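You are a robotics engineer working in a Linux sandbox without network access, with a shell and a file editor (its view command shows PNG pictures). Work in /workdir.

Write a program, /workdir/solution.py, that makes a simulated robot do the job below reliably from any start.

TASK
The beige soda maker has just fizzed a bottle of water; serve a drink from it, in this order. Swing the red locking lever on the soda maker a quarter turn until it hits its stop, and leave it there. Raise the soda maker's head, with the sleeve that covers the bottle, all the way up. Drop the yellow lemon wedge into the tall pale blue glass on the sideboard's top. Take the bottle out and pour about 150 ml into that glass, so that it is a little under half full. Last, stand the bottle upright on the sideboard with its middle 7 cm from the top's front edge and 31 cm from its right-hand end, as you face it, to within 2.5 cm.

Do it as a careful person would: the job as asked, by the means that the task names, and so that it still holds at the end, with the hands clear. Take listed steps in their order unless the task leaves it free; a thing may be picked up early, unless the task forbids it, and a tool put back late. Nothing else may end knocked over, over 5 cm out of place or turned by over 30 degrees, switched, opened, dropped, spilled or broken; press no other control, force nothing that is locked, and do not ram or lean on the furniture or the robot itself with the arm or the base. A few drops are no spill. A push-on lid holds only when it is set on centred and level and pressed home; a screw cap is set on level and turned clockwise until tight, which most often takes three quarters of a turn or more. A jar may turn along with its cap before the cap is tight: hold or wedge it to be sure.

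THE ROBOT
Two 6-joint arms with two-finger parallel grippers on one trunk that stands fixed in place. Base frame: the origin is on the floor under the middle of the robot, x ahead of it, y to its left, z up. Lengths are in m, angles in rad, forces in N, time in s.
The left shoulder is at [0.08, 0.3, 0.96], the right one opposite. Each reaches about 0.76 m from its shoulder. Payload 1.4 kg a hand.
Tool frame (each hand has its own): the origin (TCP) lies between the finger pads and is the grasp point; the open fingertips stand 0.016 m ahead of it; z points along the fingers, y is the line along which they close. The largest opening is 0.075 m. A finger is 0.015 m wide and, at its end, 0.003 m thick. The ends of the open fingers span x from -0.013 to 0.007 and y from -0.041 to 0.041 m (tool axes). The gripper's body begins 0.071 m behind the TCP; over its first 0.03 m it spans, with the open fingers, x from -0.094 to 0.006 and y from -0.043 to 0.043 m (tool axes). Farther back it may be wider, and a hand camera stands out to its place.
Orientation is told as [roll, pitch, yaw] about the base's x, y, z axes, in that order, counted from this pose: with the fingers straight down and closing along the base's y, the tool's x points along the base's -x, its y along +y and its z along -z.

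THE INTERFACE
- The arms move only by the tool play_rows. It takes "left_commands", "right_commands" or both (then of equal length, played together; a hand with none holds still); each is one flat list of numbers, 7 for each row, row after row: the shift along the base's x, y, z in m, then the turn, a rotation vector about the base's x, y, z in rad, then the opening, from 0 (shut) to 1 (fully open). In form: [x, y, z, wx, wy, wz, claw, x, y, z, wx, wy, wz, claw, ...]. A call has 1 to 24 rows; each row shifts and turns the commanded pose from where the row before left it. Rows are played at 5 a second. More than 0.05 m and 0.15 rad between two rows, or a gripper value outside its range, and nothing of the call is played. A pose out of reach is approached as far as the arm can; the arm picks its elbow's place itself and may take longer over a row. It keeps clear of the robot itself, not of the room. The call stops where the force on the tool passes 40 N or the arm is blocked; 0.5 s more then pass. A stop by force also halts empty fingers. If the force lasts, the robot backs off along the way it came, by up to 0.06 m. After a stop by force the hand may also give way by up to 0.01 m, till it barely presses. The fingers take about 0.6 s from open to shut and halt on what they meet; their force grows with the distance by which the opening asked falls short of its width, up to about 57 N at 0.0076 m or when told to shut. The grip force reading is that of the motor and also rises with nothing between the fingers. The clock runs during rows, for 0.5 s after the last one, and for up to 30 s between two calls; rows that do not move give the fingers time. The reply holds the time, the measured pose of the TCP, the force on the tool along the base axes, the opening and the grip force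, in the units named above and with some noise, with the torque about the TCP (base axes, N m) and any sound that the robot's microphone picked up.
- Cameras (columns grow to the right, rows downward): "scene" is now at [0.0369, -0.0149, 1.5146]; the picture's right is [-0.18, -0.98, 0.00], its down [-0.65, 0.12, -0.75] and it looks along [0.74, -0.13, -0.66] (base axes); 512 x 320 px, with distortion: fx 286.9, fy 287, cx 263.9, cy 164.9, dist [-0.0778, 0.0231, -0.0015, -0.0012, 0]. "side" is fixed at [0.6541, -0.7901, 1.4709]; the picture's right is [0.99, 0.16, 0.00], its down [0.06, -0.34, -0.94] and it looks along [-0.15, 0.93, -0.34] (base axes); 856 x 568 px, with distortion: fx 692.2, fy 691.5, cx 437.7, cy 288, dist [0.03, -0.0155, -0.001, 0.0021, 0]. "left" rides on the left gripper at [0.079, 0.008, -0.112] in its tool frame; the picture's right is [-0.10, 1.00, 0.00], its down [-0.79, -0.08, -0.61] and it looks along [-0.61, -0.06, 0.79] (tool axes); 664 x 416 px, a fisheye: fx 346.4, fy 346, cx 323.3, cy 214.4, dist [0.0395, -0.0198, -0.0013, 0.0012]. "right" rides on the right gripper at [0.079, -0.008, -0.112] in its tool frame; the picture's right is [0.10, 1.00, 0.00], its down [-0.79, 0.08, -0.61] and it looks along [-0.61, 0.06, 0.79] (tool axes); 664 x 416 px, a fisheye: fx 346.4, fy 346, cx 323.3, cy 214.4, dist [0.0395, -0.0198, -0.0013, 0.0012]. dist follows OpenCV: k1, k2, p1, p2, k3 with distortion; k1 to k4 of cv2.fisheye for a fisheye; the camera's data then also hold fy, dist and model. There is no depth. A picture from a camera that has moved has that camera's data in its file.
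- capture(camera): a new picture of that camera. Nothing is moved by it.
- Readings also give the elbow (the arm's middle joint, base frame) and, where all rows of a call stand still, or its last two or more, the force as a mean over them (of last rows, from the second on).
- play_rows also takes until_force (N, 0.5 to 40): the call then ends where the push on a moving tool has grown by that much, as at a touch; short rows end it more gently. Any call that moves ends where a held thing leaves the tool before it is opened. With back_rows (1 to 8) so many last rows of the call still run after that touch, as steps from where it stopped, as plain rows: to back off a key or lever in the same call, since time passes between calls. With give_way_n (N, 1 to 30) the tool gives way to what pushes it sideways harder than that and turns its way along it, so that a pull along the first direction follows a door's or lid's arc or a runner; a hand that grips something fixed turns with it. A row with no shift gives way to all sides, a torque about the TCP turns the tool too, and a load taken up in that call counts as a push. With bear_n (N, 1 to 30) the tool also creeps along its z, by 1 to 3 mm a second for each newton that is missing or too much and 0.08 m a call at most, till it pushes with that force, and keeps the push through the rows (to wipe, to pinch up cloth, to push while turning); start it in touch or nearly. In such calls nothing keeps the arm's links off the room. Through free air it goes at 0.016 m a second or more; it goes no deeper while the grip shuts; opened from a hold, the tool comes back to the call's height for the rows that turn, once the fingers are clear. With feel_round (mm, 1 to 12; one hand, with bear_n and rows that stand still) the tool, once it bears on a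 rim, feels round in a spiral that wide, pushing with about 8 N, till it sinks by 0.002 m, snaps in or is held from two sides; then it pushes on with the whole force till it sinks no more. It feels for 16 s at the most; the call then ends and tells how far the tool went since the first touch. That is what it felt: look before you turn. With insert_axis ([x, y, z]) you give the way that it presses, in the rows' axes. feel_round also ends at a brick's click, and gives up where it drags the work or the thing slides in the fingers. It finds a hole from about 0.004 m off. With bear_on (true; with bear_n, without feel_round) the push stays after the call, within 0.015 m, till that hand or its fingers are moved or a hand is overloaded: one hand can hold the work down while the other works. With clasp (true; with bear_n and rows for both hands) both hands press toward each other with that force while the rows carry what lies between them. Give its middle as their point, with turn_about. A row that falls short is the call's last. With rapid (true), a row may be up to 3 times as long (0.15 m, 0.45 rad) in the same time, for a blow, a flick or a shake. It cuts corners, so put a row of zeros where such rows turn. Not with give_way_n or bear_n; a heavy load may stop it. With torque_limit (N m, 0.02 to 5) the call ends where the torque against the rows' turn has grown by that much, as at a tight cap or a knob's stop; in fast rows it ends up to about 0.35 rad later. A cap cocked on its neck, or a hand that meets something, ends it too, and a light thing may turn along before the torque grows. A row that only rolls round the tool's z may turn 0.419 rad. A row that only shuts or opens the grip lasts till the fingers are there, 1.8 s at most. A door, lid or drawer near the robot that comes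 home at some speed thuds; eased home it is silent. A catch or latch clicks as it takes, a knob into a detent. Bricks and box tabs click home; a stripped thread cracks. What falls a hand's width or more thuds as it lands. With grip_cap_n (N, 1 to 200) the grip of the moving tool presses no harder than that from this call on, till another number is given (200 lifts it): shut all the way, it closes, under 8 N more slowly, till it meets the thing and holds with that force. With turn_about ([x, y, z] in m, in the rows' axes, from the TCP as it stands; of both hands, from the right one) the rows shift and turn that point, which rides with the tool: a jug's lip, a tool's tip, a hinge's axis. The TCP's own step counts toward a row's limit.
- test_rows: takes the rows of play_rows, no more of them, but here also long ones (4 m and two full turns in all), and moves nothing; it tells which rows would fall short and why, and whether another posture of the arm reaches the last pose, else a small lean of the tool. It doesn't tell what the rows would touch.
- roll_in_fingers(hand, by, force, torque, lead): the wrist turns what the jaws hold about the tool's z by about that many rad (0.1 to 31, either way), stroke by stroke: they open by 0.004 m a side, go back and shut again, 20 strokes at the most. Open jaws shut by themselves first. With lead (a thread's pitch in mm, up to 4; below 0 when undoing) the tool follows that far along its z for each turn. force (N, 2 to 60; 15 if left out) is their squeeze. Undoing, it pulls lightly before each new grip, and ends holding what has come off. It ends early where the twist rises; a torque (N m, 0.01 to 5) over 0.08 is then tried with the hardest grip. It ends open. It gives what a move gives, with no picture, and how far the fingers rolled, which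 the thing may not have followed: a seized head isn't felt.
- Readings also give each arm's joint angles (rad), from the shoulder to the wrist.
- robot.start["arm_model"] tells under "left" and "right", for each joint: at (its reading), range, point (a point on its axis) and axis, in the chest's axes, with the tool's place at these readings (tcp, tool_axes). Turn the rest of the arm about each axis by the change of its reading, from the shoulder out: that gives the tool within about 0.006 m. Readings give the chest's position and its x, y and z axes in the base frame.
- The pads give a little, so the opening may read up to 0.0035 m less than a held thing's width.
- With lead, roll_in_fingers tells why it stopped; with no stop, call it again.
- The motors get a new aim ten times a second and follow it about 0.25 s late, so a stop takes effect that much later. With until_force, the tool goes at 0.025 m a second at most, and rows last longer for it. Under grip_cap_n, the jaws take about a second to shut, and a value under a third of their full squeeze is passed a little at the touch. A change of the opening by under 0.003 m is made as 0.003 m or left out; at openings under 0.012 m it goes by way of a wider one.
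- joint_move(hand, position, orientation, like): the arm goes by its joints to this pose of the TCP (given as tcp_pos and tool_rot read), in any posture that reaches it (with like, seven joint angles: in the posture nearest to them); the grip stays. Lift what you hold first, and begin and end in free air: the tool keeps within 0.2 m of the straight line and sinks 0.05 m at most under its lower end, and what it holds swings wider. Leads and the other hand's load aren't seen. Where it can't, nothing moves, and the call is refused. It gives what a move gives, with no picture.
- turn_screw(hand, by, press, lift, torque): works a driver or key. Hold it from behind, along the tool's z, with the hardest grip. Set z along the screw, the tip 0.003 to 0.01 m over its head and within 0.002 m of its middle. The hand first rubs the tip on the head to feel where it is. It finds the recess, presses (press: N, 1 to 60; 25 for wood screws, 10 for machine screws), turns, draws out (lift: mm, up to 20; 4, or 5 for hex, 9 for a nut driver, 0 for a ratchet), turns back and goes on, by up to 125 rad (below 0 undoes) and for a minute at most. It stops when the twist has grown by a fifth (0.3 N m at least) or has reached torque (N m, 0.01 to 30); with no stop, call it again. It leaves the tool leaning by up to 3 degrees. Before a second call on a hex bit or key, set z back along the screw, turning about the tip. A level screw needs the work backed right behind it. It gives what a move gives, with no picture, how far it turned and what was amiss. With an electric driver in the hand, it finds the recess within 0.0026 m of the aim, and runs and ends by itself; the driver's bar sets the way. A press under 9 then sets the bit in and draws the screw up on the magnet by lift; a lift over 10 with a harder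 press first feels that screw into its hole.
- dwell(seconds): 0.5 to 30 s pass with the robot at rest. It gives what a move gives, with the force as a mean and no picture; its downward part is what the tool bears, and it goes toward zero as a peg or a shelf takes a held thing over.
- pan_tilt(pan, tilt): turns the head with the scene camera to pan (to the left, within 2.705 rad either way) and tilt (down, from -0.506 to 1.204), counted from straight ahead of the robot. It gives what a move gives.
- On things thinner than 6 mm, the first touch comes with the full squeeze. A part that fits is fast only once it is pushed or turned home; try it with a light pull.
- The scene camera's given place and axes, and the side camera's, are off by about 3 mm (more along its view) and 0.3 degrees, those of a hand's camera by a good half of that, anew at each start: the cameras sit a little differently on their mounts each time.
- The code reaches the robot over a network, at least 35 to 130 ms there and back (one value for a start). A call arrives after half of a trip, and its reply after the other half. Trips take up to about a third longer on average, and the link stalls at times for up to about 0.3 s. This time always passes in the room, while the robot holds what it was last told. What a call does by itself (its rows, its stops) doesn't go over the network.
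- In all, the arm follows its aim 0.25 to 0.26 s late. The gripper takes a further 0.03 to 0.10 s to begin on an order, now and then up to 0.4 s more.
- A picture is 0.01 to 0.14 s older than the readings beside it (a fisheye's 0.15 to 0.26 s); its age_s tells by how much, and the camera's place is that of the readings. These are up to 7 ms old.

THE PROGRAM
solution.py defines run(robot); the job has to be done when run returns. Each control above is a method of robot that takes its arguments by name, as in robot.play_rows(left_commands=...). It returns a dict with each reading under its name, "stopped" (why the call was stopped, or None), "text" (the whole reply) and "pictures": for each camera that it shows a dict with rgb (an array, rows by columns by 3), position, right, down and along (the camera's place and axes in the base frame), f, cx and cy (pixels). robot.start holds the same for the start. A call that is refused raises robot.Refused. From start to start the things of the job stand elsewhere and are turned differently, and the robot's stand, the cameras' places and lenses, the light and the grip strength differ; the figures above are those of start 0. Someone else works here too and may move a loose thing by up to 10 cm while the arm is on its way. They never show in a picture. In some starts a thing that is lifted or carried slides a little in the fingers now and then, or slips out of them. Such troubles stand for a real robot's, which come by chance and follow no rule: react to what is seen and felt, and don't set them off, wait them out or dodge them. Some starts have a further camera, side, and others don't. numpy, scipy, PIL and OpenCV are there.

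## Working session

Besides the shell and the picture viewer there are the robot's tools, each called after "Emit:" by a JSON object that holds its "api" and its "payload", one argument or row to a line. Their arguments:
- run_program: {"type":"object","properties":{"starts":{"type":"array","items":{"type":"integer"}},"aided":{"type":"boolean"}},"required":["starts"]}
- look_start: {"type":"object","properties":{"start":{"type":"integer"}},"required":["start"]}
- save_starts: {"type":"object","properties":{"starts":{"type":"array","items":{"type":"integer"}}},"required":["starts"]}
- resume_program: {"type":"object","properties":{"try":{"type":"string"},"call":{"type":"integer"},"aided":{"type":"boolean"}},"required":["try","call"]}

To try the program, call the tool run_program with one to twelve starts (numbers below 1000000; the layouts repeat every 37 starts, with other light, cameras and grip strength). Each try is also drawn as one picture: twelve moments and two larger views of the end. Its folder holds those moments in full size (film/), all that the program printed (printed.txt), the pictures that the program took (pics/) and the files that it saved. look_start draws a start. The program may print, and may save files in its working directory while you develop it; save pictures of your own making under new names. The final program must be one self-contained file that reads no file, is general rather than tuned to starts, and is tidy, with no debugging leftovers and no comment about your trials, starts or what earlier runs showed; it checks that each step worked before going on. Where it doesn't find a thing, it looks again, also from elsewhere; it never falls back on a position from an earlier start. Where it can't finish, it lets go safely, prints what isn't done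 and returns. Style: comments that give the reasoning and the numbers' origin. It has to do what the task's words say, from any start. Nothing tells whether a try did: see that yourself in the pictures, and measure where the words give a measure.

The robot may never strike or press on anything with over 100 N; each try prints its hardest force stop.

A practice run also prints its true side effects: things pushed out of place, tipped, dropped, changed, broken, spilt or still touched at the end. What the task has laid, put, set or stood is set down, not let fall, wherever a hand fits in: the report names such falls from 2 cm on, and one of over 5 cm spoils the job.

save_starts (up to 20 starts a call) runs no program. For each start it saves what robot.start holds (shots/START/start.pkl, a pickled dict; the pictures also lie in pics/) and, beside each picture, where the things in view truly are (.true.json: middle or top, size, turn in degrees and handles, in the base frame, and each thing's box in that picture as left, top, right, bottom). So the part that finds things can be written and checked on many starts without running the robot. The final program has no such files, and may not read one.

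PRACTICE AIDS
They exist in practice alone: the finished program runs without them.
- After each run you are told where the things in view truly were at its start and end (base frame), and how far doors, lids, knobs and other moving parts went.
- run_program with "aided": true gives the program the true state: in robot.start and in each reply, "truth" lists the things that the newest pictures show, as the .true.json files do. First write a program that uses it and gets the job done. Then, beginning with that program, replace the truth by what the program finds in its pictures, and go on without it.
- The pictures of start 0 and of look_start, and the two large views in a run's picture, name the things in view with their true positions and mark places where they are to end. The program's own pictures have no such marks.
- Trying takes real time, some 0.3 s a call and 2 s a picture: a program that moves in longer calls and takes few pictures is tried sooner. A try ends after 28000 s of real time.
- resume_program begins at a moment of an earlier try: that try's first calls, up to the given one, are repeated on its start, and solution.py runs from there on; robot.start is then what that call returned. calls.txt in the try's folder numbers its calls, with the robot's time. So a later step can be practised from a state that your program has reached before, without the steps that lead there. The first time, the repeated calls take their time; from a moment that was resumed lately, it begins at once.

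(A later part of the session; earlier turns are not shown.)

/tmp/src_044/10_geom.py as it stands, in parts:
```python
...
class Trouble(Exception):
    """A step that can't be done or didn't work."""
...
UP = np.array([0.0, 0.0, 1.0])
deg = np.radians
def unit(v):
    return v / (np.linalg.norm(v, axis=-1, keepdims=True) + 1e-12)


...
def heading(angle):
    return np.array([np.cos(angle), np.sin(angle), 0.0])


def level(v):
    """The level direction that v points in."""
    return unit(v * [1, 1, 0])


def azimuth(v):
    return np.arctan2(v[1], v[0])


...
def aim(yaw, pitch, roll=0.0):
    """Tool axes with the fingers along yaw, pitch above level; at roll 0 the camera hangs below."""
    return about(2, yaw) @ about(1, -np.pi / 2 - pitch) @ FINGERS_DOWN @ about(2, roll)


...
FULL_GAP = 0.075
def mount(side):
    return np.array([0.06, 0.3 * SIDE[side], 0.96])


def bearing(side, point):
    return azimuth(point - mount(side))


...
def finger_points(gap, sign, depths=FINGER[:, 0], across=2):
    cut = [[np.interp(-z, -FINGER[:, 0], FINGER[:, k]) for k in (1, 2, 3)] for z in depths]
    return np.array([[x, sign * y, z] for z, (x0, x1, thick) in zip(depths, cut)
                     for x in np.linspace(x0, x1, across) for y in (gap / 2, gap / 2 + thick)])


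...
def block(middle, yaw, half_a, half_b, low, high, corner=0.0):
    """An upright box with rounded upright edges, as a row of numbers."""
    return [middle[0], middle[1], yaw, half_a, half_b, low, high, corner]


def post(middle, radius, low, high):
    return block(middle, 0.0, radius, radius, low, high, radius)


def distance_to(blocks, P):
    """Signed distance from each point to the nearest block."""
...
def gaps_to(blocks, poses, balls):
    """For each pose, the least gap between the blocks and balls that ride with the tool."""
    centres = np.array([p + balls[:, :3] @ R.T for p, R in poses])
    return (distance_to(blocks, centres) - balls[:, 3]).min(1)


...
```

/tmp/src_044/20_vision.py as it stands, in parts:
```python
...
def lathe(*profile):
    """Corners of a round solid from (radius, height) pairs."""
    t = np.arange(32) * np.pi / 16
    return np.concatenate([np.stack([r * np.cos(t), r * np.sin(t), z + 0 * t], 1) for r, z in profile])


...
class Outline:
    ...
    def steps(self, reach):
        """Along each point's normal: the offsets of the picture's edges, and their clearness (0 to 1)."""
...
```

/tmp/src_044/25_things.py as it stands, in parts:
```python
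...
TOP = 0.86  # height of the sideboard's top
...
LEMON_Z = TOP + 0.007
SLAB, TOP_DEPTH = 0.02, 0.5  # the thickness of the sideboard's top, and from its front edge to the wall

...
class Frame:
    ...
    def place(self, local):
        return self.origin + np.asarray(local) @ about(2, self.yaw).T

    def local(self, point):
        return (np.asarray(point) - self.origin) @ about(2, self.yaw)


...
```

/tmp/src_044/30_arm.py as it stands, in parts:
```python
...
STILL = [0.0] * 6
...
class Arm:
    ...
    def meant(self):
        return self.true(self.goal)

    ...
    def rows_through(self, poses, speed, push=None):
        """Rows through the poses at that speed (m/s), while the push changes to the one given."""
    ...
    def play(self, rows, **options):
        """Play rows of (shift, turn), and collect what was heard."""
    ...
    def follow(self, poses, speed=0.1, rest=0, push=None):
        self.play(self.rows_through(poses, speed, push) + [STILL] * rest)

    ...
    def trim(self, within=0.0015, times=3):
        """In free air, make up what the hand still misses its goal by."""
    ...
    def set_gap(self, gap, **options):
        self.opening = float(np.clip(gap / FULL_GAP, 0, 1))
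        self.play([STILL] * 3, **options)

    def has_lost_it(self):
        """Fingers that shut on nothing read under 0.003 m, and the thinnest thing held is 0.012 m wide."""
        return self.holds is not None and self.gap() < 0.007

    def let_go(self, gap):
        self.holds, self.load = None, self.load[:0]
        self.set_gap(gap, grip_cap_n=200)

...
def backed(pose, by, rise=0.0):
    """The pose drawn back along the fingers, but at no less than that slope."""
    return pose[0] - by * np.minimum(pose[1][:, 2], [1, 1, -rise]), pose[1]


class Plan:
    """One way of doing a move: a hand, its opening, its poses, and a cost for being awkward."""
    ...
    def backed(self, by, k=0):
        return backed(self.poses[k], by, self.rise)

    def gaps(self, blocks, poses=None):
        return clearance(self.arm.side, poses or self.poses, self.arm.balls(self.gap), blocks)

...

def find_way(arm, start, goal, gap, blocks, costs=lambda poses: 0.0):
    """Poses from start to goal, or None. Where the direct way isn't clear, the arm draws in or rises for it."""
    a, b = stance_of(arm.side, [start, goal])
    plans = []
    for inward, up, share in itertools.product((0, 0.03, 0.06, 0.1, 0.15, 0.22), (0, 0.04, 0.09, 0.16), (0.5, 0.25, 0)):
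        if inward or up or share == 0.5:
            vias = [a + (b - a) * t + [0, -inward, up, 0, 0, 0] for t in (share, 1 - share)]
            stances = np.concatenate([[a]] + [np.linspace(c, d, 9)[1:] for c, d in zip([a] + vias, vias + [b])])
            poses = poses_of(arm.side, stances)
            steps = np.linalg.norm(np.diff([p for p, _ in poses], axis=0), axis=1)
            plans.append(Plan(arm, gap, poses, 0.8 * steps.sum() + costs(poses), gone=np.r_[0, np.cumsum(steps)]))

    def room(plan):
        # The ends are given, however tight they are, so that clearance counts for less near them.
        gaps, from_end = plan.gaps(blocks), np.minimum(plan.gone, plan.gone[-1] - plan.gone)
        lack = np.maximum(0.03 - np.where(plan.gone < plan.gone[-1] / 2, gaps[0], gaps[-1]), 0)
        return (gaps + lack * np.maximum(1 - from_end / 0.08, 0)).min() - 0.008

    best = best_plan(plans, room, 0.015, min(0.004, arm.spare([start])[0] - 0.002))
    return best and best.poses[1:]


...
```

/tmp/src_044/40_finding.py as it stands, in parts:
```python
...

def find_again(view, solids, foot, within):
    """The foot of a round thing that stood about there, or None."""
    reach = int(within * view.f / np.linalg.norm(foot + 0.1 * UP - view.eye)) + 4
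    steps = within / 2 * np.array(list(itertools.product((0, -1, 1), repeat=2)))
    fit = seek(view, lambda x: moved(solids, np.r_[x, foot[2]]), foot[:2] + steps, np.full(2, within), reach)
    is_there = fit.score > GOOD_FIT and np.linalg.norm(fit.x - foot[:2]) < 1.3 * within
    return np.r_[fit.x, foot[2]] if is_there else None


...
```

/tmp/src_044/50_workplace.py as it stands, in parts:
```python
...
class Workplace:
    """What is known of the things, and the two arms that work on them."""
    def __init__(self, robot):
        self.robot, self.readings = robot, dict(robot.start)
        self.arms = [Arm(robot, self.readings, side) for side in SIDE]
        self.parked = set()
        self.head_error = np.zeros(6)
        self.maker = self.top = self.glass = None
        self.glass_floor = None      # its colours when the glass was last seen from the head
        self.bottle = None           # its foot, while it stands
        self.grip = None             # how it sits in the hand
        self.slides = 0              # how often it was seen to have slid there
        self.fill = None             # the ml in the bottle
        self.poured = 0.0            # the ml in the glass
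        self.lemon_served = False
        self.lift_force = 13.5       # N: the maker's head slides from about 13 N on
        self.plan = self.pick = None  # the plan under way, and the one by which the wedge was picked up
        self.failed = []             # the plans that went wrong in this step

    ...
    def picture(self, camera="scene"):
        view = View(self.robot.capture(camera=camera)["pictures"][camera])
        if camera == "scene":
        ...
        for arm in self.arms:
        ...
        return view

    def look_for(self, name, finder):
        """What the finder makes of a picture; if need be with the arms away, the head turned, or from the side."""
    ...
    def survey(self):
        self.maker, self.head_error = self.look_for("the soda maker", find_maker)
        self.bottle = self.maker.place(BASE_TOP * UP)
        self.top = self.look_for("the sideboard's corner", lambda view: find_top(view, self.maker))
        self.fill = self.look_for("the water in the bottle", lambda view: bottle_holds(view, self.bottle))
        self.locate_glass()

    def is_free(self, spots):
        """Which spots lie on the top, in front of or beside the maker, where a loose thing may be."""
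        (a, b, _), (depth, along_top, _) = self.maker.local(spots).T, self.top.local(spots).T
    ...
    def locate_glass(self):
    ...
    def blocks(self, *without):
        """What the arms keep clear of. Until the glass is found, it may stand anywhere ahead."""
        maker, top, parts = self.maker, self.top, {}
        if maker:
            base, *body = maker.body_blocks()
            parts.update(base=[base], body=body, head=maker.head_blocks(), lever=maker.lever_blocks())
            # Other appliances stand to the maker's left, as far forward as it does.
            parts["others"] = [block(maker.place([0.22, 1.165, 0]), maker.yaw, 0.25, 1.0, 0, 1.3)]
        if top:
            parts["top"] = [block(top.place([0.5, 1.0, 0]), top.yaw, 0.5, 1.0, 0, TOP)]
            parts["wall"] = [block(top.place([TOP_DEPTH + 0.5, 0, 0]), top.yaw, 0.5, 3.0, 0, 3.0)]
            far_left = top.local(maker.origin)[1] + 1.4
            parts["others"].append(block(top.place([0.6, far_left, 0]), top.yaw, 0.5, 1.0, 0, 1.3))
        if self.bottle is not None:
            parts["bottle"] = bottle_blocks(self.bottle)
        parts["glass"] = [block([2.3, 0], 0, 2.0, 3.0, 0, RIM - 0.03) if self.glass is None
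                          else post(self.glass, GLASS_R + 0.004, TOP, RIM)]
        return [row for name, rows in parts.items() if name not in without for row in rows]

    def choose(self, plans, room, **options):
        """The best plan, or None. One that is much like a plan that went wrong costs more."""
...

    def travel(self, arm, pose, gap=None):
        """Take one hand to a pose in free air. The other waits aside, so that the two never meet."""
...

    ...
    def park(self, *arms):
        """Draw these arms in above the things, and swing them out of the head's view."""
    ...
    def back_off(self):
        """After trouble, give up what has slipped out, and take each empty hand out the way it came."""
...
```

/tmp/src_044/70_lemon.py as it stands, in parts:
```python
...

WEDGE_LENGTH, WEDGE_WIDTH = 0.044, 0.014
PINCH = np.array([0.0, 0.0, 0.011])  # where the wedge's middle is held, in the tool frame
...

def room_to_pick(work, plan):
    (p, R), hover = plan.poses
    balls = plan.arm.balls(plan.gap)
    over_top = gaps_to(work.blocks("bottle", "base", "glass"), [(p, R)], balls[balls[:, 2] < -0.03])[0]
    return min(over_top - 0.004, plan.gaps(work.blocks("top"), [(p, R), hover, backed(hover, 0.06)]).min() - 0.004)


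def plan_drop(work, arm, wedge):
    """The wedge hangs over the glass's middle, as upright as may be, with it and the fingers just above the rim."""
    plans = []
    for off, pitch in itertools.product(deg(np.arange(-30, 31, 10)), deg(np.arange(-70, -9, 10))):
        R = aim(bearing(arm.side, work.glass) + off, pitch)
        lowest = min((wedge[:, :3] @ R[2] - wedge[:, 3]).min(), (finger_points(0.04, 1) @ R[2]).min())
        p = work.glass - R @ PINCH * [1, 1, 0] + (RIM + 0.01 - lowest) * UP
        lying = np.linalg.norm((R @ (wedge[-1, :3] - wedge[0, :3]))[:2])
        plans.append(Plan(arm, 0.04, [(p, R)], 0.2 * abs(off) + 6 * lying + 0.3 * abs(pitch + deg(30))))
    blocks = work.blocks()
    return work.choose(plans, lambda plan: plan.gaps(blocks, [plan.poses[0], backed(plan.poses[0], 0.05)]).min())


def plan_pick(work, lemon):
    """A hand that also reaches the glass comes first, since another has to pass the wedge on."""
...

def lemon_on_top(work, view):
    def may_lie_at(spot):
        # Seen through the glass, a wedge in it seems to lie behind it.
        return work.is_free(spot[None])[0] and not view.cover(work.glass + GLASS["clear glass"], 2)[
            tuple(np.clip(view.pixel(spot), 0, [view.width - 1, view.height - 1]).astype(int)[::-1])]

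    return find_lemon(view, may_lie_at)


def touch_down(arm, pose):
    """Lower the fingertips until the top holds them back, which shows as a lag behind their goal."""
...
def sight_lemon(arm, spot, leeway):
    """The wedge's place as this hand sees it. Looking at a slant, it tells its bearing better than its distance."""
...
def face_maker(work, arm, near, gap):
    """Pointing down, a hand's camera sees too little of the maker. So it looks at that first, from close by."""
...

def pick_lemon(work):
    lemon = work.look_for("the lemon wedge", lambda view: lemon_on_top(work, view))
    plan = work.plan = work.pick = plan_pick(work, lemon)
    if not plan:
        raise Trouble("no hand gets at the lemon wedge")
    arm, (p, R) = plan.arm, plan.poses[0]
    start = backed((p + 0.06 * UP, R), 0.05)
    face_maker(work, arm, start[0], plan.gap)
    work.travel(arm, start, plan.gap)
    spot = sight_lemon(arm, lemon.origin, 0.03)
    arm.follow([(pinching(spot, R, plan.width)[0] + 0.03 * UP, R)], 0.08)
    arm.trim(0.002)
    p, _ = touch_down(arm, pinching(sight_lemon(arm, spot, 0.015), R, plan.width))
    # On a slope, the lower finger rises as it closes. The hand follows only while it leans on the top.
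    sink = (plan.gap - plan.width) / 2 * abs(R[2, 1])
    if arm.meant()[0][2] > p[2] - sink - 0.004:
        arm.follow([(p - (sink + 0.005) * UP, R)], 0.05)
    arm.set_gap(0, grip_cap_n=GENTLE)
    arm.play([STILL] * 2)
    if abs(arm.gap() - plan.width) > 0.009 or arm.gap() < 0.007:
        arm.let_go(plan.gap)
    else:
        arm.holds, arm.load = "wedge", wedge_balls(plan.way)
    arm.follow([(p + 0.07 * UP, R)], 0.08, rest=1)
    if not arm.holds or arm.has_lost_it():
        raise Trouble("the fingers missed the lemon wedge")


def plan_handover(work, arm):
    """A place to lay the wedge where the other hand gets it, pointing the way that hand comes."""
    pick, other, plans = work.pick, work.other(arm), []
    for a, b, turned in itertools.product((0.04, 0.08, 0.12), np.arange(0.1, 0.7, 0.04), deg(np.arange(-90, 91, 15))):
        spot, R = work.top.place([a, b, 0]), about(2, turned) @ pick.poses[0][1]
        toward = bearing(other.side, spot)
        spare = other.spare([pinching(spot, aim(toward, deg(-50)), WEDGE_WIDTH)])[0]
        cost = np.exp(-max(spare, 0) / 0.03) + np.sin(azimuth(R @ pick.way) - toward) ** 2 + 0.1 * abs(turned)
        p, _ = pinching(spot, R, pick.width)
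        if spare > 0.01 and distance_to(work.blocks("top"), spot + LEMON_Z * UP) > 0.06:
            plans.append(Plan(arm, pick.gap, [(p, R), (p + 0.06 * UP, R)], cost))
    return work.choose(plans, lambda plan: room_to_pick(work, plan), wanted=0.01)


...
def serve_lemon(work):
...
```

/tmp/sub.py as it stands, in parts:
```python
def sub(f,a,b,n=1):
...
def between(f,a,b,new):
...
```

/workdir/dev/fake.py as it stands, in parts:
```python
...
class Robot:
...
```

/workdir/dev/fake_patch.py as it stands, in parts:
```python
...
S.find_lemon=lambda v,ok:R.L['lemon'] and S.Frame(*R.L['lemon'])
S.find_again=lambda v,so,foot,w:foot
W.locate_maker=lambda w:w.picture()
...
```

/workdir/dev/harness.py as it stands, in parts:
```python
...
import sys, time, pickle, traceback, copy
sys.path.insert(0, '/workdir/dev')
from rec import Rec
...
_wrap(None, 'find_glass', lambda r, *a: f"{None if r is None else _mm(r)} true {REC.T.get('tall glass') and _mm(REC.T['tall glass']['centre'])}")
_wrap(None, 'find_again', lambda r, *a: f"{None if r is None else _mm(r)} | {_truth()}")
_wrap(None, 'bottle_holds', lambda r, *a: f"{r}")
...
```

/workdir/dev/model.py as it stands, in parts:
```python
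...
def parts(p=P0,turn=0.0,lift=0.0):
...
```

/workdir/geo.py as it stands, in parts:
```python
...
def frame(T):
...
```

```bash
cd /workdir/dev && python3 - <<'E'
from sub import *
sub('25_things.py','''SLAB, TOP_DEPTH''','''FILTER = {"tank": lathe((0.0676, 0.142), (0.0747, 0.36)), "ring": lathe((0.078, 0.257), (0.078, 0.263))}  # on legs
SLAB, TOP_DEPTH''')
sub('50_workplace.py','''        self.maker = self.top = self.glass = None
''','''        self.maker = self.top = self.glass = self.filter = None
''')
sub('50_workplace.py','''        self.locate_glass()

    def is_free''','''        self.locate_glass()
        self.filter = find_near(self.picture(), FILTER, self.maker.place([0.08, 0.24, TOP]), 0.08)

    def is_free''')
sub('50_workplace.py','''            # Other appliances stand to the maker's left, as far forward as it does.
            parts["others"] = [block(maker.place([0.22, 1.165, 0]), maker.yaw, 0.25, 1.0, 0, 1.3)]
''','''            # Other appliances stand to its left. If the nearest, a water filter with a tap, isn't seen, room is left.
            parts["others"] = [block(maker.place([0.22, 1.165, 0]), maker.yaw, 0.25, 1.0, 0, 1.3)]
        if self.filter is not None:
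            tap = self.filter - 0.1 * heading(maker.yaw)
            parts["others"] = [post(self.filter, 0.09, TOP, 1.23), block(tap, maker.yaw, 0.035, 0.02, 0.98, 1.07)]
''')
sub('40_finding.py','def find_again(view, solids, foot, within):\n    """The foot of a round thing that stood about there, or None."""','def find_near(view, solids, foot, within):\n    """The foot of a round thing that stands about there, or None."""')
sub('50_workplace.py','find_again(','find_near(')
between('70_lemon.py','WEDGE_LENGTH, WEDGE_WIDTH','def room_to_pick','''WEDGE_WIDTH = 0.014
PINCH = np.array([0.0, 0.0, 0.011])  # where the wedge's middle is held, in the tool frame
GENTLE = 5                           # N: soft food keeps a dent from 7 N on


def wedge_balls(way):
    """The held wedge, lying along that direction of the tool frame."""
    return np.array([[*(PINCH + t * way), WEDGE_WIDTH / 2 + 0.001] for t in (-0.016, 0, 0.016)])


def lowest_tip(R, gap):
    """The middle of the fingertips' lowest corners, in the tool frame."""
    corners = np.vstack([finger_points(gap, sign, [0.016]) for sign in (1, -1)])
    return np.average(corners, 0, np.exp(-corners @ R[2] / 0.0005))


def pinching(spot, R):
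    """The pose at which the fingers touch the top on either side of a wedge on that spot."""
    return (spot - R @ PINCH) * [1, 1, 0] + (TOP - lowest_tip(R, WEDGE_WIDTH) @ R[2]) * UP, R


def pick_plans(arm, lemon):
    """The fingers close level and across the wedge, as its ends are pointed. If it lies askew, they turn it."""
    plans, lengthwise = [], heading(lemon.yaw)
    for off, pitch, roll in itertools.product(deg(np.arange(-50, 51, 10)), deg([-85, -70, -55, -42, -30]),
                                              deg(np.arange(-90, 91, 15))):
        R = aim(bearing(arm.side, lemon.origin) + off, pitch, roll)
        slope, askew = np.arcsin(abs(R[2, 1])), np.arcsin(min(abs(level(R[:, 1]) @ lengthwise), 1))
        if slope < deg(22) and askew < deg(38):
            cost = 4 * slope ** 2 + 2 * askew ** 2 + 0.1 * abs(off) + 0.15 * abs(pitch + deg(55)) + 0.05 * abs(roll)
            p, _ = pinching(lemon.origin, R)
            plans.append(Plan(arm, 0.05 + 0.03 * np.sin(askew), [(p, R), (p + 0.035 * UP, R)], cost,
                              way=unit(lengthwise @ R * [1, 0, 1])))
    return plans


''')
between('70_lemon.py','def room_to_pick','def plan_drop','''def room_to_pick(work, plan):
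    """The fingers alone may touch the top."""
    balls = plan.arm.balls(plan.gap)
    over_top = gaps_to(work.blocks("bottle", "base", "glass"), plan.poses, balls[balls[:, 2] < -0.03]).min()
    way_in = [backed((plan.poses[0][0] + 0.035 * UP, plan.poses[0][1]), by) for by in (0, 0.06)]
    return min(over_top, plan.gaps(work.blocks("top"), plan.poses + way_in).min()) - 0.004


''')
sub('70_lemon.py','''def lemon_on_top''','''def plan_pull(work, lemon):
    """Where no hand can pinch the wedge, a fingertip draws it in by its nearer end, which also turns it.

    Far off, only the lower finger of a flat hand gets there. It bears on the wedge, which follows by friction."""
    plans, blocks = [], work.blocks("top")
    for arm, off, far in itertools.product(work.arms, deg(np.arange(-30, 31, 10)), (0.05, 0.075, 0.1, 0.125)):
        ahead, lengthwise = heading(bearing(arm.side, lemon.origin) + off), heading(lemon.yaw)
        spot = lemon.origin - 0.017 * np.copysign(1, lengthwise @ ahead) * lengthwise + 0.019 * ahead + TOP * UP
        end = lemon.origin - (far - 0.012) * ahead + LEMON_Z * UP
        if work.top.local(end)[0] < 0.035 or distance_to(blocks, end) < 0.02:
            continue
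        left = max(np.linalg.norm((end - mount(arm.side))[:2]) - 0.6, 0)  # from 0.6 m on, few pinches are in reach
        for pitch, roll, gap in itertools.product(deg([-55, -42, -32, -26]), deg([-90, -60, 0, 60, 90]), (0, FULL_GAP)):
            R = aim(azimuth(ahead), pitch, roll)
            tip, cost = lowest_tip(R, gap), 0.3 * abs(off) + 2 * far + 8 * left + 0.5 * pitch + 0.1 * abs(roll) + gap
            plans.append(Plan(arm, gap, [(spot - by * ahead - R @ tip, R) for by in (0, far)], cost, tip=tip))
    return work.choose(plans, lambda plan: room_to_pick(work, plan), wanted=0.01)


def lemon_on_top''')
between('70_lemon.py','def pick_lemon','def plan_handover','''def reach_down(work, plan, lemon):
    """Set the fingertips on the top at the plan's first pose, as put right by two looks at the wedge."""
    arm, (p, R), work.plan = plan.arm, plan.poses[0], plan
    start = backed((p + 0.06 * UP, R), 0.05)
    face_maker(work, arm, start[0], plan.gap)
    work.travel(arm, start, plan.gap)
    spot = sight_lemon(arm, lemon.origin, 0.03)
    arm.follow([(p + spot - lemon.origin + 0.03 * UP, R)], 0.08)
    arm.trim(0.002)
    return touch_down(arm, (p + sight_lemon(arm, spot, 0.015) - lemon.origin, R))


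def pull_lemon(work, plan, lemon):
    arm, (p, R) = plan.arm, reach_down(work, plan, lemon)
    end, arm.push_at = p + plan.poses[1][0] - plan.poses[0][0], plan.tip
    arm.play(arm.rows_through([(p, R)], 0.05, -1.5 * UP) + arm.rows_through([(end, R)], 0.04) + [STILL]
             + arm.rows_through([(end + 0.06 * UP, R)], 0.08, 0 * UP))
    work.park(arm)


def pick_lemon(work, plan, lemon):
    work.pick, arm, (p, R) = plan, plan.arm, reach_down(work, plan, lemon)
    # On a slope, the lower finger rises as it closes. The hand follows only while it leans on the top.
    sink = (plan.gap - WEDGE_WIDTH) / 2 * abs(R[2, 1])
    if arm.meant()[0][2] > p[2] - sink - 0.004:
        arm.follow([(p - (sink + 0.005) * UP, R)], 0.05)
    arm.set_gap(0, grip_cap_n=GENTLE)
    arm.play([STILL] * 2)
    if 0.007 < arm.gap() < WEDGE_WIDTH + 0.009:
        arm.holds, arm.load = "wedge", wedge_balls(plan.way)
    else:
        arm.let_go(plan.gap)
    arm.follow([(p + 0.07 * UP, R)], 0.08, rest=1)
    if not arm.holds or arm.has_lost_it():
        raise Trouble("the fingers missed the lemon wedge")


''')
sub('70_lemon.py','pinching(spot, aim(toward, deg(-50)), WEDGE_WIDTH)','pinching(spot, aim(toward, deg(-50)))')
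sub('70_lemon.py','pinching(spot, R, pick.width)','pinching(spot, R)')
sub('70_lemon.py','''        pick_lemon(work)
''','''        lemon = work.look_for("the lemon wedge", lambda view: lemon_on_top(work, view))
        if plan := plan_pick(work, lemon):
            pick_lemon(work, plan, lemon)
        elif plan := plan_pull(work, lemon):
            return pull_lemon(work, plan, lemon)
        else:
            raise Trouble("no hand gets at the lemon wedge")
''')
sub('30_arm.py','def find_way(arm, start, goal, gap, blocks, costs=lambda poses: 0.0):','def find_way(arm, start, goal, gap, blocks):')
sub('30_arm.py','0.8 * steps.sum() + costs(poses),','0.8 * steps.sum(),')
E
sed -i "s/'find_again'/'find_near'/" harness.py
sed -i "s/S.find_again=lambda v,so,foot,w:foot/S.find_near=lambda v,so,foot,w:R.work.maker.place([0.1,0.26,0.86]) if so is S.FILTER else foot/" fake_patch.py
sed -i "/g=s.work.pick.width/d" fake.py
cat > t_wplan.py <<'E'
# planning bench: the wedge moved about, in all layouts
import sys;sys.path[:0]=['/workdir/dev']
from fake import *
from multiprocessing import Pool
def one(i):
    out=[];rng=np.random.default_rng(i+int(sys.argv[2]) if len(sys.argv)>2 else i)
    for k in range(int(sys.argv[1])):
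        r=Robot(i);r.cpu={};r.inside_plan=False;r.bad=[];r.seq=[]
        w=S.Workplace(r);w.survey();w.maker.lever=S.QUARTER;w.maker.lift=S.HEAD_TRAVEL;w.park(*w.arms)
        x,y,yaw=r.L['lemon']
        while k:
            d=rng.uniform(0.04,0.1)*S.heading(rng.uniform(0,7));p=np.r_[x,y,0.867]+d
            if S.distance_to(w.blocks('top'),p)>0.026 and w.top.local(p)[0]>0.03: r.L['lemon']=(p[0],p[1],yaw+rng.uniform(-0.4,0.4));break
        L=r.L['lemon'];seq=[]
        for go in range(5):
            n=len(r.log)
            try: S.serve_lemon(w);w.failed=[];res=''
            except S.Trouble as e:
                res='!'+str(e);w.failed+=[w.plan] if w.plan else []
                try: w.back_off();w.park(*[a for a in w.arms if not a.holds])
                except S.Trouble as e: res+='!!'+str(e)
            seq.append(' '.join(l.strip() for l in r.log[n:] if 'plan_drop' not in l)+res)
            if w.lemon_served or 'no hand' in res: break
        loc=w.maker.local(np.r_[L[:2],0]);d=min(np.linalg.norm(np.r_[L[:2],0.96]-S.mount(h)) for h in S.SIDE)
        out.append((i,k,w.lemon_served,len(seq),f"{i}/{k} loc {(loc[:2]*1000).round()} d {d*1000:.0f} yaw {np.degrees(L[2]-w.maker.yaw)%180:.0f}",seq,set(r.bad)))
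    return out
pl=S.pull_lemon
def pull(w,plan,lemon):
    pl(w,plan,lemon);d=plan.poses[1][0]-plan.poses[0][0];Lm=w.robot.L['lemon'];far=plan.gap>0 or abs(plan.poses[0][1][2,1])>0.3
    w.robot.L['lemon']=(*(np.array(Lm[:2])+(d*(1-0.012/np.linalg.norm(d)) if far else 0.012*S.unit(d))[:2]),Lm[2] if far else S.azimuth(d)+0.3)
S.pull_lemon=pull
A=sum(Pool(2).map(one,range(37),1),[]);pickle.dump(A,open('/tmp/wplan.pkl','wb'))
print(len(A),'served',sum(a[2] for a in A),'goes',np.bincount([a[3] for a in A]))
for a in A:
    if a[3]>1 or not a[2] or a[6]: print('OK ' if a[2] else 'BAD',a[4],a[6] or '',' || '.join(re.sub(r'(room|spare|wyaw) \S+ |plan_','',s)[:150] for s in a[5])[:420])
E
sed -i '1a import re' t_wplan.py; cd .. && ./build.sh dev/harness.py && cd dev && time OMP_NUM_THREADS=1 python3 t_wplan.py 4
```

```text
built
148 served 147 goes [  0 126  19   2   0   1]
OK  0/3 loc [-133.  138.] d 465 yaw 20  pick l c2.57 az 15 pitch -55 roll -19 gap 0.052 handover l c0.17 az 30 pitch -55 roll -62 gap 0.052 || pick r c0.27 az 30 pitch -55 roll 9 gap 0.050
OK  5/1 loc [-157.   96.] d 463 yaw 68  pick l c0.36 az -18 pitch -85 roll -84 gap 0.052 find_way NONE [array([-0.24,  0.24,  0.23,  2.11, -0.22,  0.13]), array([-0.22,  0.44,  0.27,  3.05,  || pick l c0.39 az -28 pitch -85 roll 95 gap 0.053
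OK  8/0 loc [-86. 132.] d 662 yaw 0 {'reach 1 pick_lemon'} pick l c1.38 az -23 pitch -42 roll 22 gap 0.056 REACH left 0.0013 pick_lemon [ 0.226  1.154  0.383  0.787  1.437 -0.383]
OK  8/1 loc [-76. 191.] d 702 yaw 172  pick NONE pull l c0.47 az -10 pitch -32 roll 88 gap 0.000 || pick l c0.78 az -30 pitch -55 roll 33 gap 0.056
OK  8/2 loc [-13. 181.] d 749 yaw 175  pick NONE pull l c1.64 az -23 pitch -26 roll 94 gap 0.000 || pick l c1.03 az -31 pitch -42 roll 31 gap 0.054
OK  9/1 loc [-115.  184.] d 481 yaw 106  pick l c0.51 az 3 pitch -85 roll 70 gap 0.051 find_way NONE [array([ 0.32,  0.33,  0.24,  2.37, -0.8 ,  0.63]), array([-0.04,  0.47,  0.27,  3.05,  0. || pick l c0.65 az -27 pitch -70 roll 72 gap 0.052
OK  10/0 loc [-197.  190.] d 696 yaw 171 {'reach 4 pick_lemon'} pick l c0.93 az -39 pitch -30 roll 13 gap 0.058 REACH left 0.0038 pick_lemon [ 0.258  1.175  0.484  0.489  1.208 -0.219]
BAD 10/3 loc [-121.  221.] d 777 yaw 168  pick NONE pull NONE!no hand gets at the lemon wedge
OK  12/1 loc [-145.  200.] d 675 yaw 137  pick NONE pull l c0.47 az 3 pitch -42 roll -96 gap 0.000 || pick l c1.35 az -57 pitch -30 roll 56 gap 0.062
OK  12/3 loc [-87. 196.] d 719 yaw 128  pick NONE pull l c0.84 az 0 pitch -32 roll -95 gap 0.000 || pick l c1.26 az -62 pitch -30 roll 56 gap 0.064
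OK  17/1 loc [-93. 261.] d 506 yaw 158  pick l c2.70 az -16 pitch -42 roll 8 gap 0.053 handover l c0.21 az 29 pitch -42 roll -66 gap 0.053 || pick r c0.12 az 26 pitch -55 roll 9 gap 0.051
OK  17/2 loc [-128.  241.] d 474 yaw 150  pick l c2.56 az -29 pitch -55 roll 19 gap 0.050 handover l c0.25 az 31 pitch -55 roll -64 gap 0.050 || pick r c0.12 az 29 pitch -55 roll 9 gap 0.051
OK  20/3 loc [-77. 178.] d 601 yaw 9 {'reach 1 pick_lemon'} pick r c0.69 az -11 pitch -55 roll 23 gap 0.057 REACH right 0.0013 pick_lemon [-0.022  1.092  0.383  1.075  1.666  0.401]
OK  21/0 loc [-86. 133.] d 659 yaw 0 {'reach 3 pick_lemon'} pick l c1.01 az -23 pitch -42 roll 22 gap 0.056 REACH left 0.0027 pick_lemon [ 0.222  1.123  0.443  0.759  1.437 -0.383]
OK  21/1 loc [-73. 214.] d 716 yaw 6  pick NONE pull l c0.56 az -8 pitch -32 roll 88 gap 0.000 || pick l c0.60 az -28 pitch -42 roll 31 gap 0.050
OK  21/3 loc [-50.  96.] d 672 yaw 23  pick NONE pull l c0.19 az -17 pitch -42 roll -87 gap 0.000 || pick l c0.58 az -17 pitch -42 roll 14 gap 0.053
OK  25/0 loc [-202.  167.] d 601 yaw 65 {'reach -10 park', 'reach 1 pick_lemon', 'reach -14 park'} pick l c0.72 az -7 pitch -55 roll -23 gap 0.058 REACH left 0.0013 pick_lemon [0.292 1.092 0.383 1.075 1.666 0.401]
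OK  25/1 loc [-167.  202.] d 649 yaw 52 {'reach -10 park', 'reach -14 park'} pick l c0.85 az -6 pitch -42 roll -22 gap 0.051
OK  25/2 loc [-159.  211.] d 661 yaw 51 {'reach -10 park', 'reach 1 pick_lemon', 'reach -14 park'} pick l c1.09 az -5 pitch -42 roll -22 gap 0.051 REACH left 0.0013 pick_lemon [0.274 1.153 0.383 0.788 1.705 0.383]
OK  25/3 loc [-103.  168.] d 691 yaw 48 {'reach -10 park', 'reach -14 park'} pick NONE pull l c0.30 az -11 pitch -42 roll -96 gap 0.000 || pick l c0.68 az -2 pitch -42 roll -17 gap 0.053
OK  26/0 loc [-117.  196.] d 481 yaw 81  pick l c2.82 az -5 pitch -85 roll 95 gap 0.052 find_way NONE [array([ 0.37,  0.33,  0.24,  2.37, -0.8 ,  0.63]), array([ 0.  ,  0.45,  0.27,  3.05, -0 || pick l c2.84 az 55 pitch -55 roll -65 gap 0.057 handover l c0.14 az 25 pitch -55 roll -75 gap 0.057 || pick r c0.26 az 37 pitch -55 roll -0 gap 0.050
OK  26/1 loc [-122.  265.] d 487 yaw 61  pick l c2.72 az 43 pitch -55 roll -43 gap 0.053 handover l c0.12 az 28 pitch -55 roll -74 gap 0.053 || pick r c0.27 az 40 pitch -55 roll -0 gap 0.050
OK  26/2 loc [-48. 150.] d 548 yaw 83  pick l c3.14 az 50 pitch -55 roll -79 gap 0.054 handover l c0.14 az 20 pitch -55 roll -83 gap 0.054 || pick r c0.28 az 47 pitch -55 roll -9 gap 0.051
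OK  26/3 loc [-88. 268.] d 521 yaw 83  pick l c3.27 az 63 pitch -42 roll -63 gap 0.055 handover l c0.16 az 18 pitch -42 roll -69 gap 0.055 || pick r c0.27 az 33 pitch -55 roll -0 gap 0.053
OK  27/0 loc [-190.   35.] d 467 yaw 89  pick l c0.33 az -2 pitch -85 roll -95 gap 0.050 find_way NONE [array([-0.21,  0.25,  0.22,  2.09,  0.01, -0.  ]), array([-0.11,  0.43,  0.27,  3.05,   || pick l c0.36 az -32 pitch -85 roll 75 gap 0.050 find_way NONE [array([-0.21,  0.25,  0.22,  2.09,  0.  , -0.  ]), array([-0.29,  0.45,  0.27,  3.06, - || pick l c0.44 az -62 pitch -70 roll 79 gap 0.050
OK  32/1 loc [-74. 106.] d 539 yaw 48  pick l c3.00 az 26 pitch -55 roll -53 gap 0.055 handover l c0.09 az 26 pitch -55 roll -73 gap 0.055 || pick r c0.08 az 38 pitch -55 roll -0 gap 0.050
OK  32/3 loc [-64. 104.] d 549 yaw 11  pick l c2.96 az 6 pitch -55 roll -19 gap 0.053 handover l c0.20 az 21 pitch -55 roll -53 gap 0.053 || pick r c0.13 az 18 pitch -55 roll 19 gap 0.051
OK  33/0 loc [-86. 132.] d 664 yaw 0 {'reach 1 pick_lemon'} pick l c1.18 az -23 pitch -42 roll 22 gap 0.056 REACH left 0.0013 pick_lemon [ 0.228  1.156  0.383  0.786  1.437 -0.383]
OK  33/2 loc [-75.  78.] d 647 yaw 174 {'reach 1 pick_lemon'} pick l c1.60 az -48 pitch -42 roll 40 gap 0.054 REACH left 0.0013 pick_lemon [ 0.245  1.146  0.383  0.883  1.143 -0.686]
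OK  34/1 loc [-53. 157.] d 690 yaw 168  pick NONE pull l c0.30 az -22 pitch -42 roll 96 gap 0.000 || pick l c0.65 az -41 pitch -42 roll 40 gap 0.053
OK  34/3 loc [-21. 200.] d 740 yaw 1  pick NONE pull l c1.18 az -21 pitch -32 roll 95 gap 0.000 || pick l c0.66 az -29 pitch -42 roll 31 gap 0.053
OK  35/3 loc [-182.  106.] d 574 yaw 120  pick l c0.91 az 39 pitch -55 roll -79 gap 0.056 find_way NONE [array([-0.01,  0.4 ,  0.23,  2.33, -0.76,  0.58]), array([-0.32,  0.47,  0.25,  2.78,   || pick l c0.94 az -21 pitch -70 roll 96 gap 0.053 find_way NONE [array([ 0.07,  0.43,  0.25,  2.5 , -0.9 ,  0.81]), array([-0.25,  0.47,  0.25,  2.79, - || pick l c1.05 az -1 pitch -70 roll -96 gap 0.057 find_way NONE [array([ 0.05,  0.43,  0.25,  2.5 , -0.9 ,  0.81])
real	1m27.051s
user	2m38.484s
sys	0m1.636s
```

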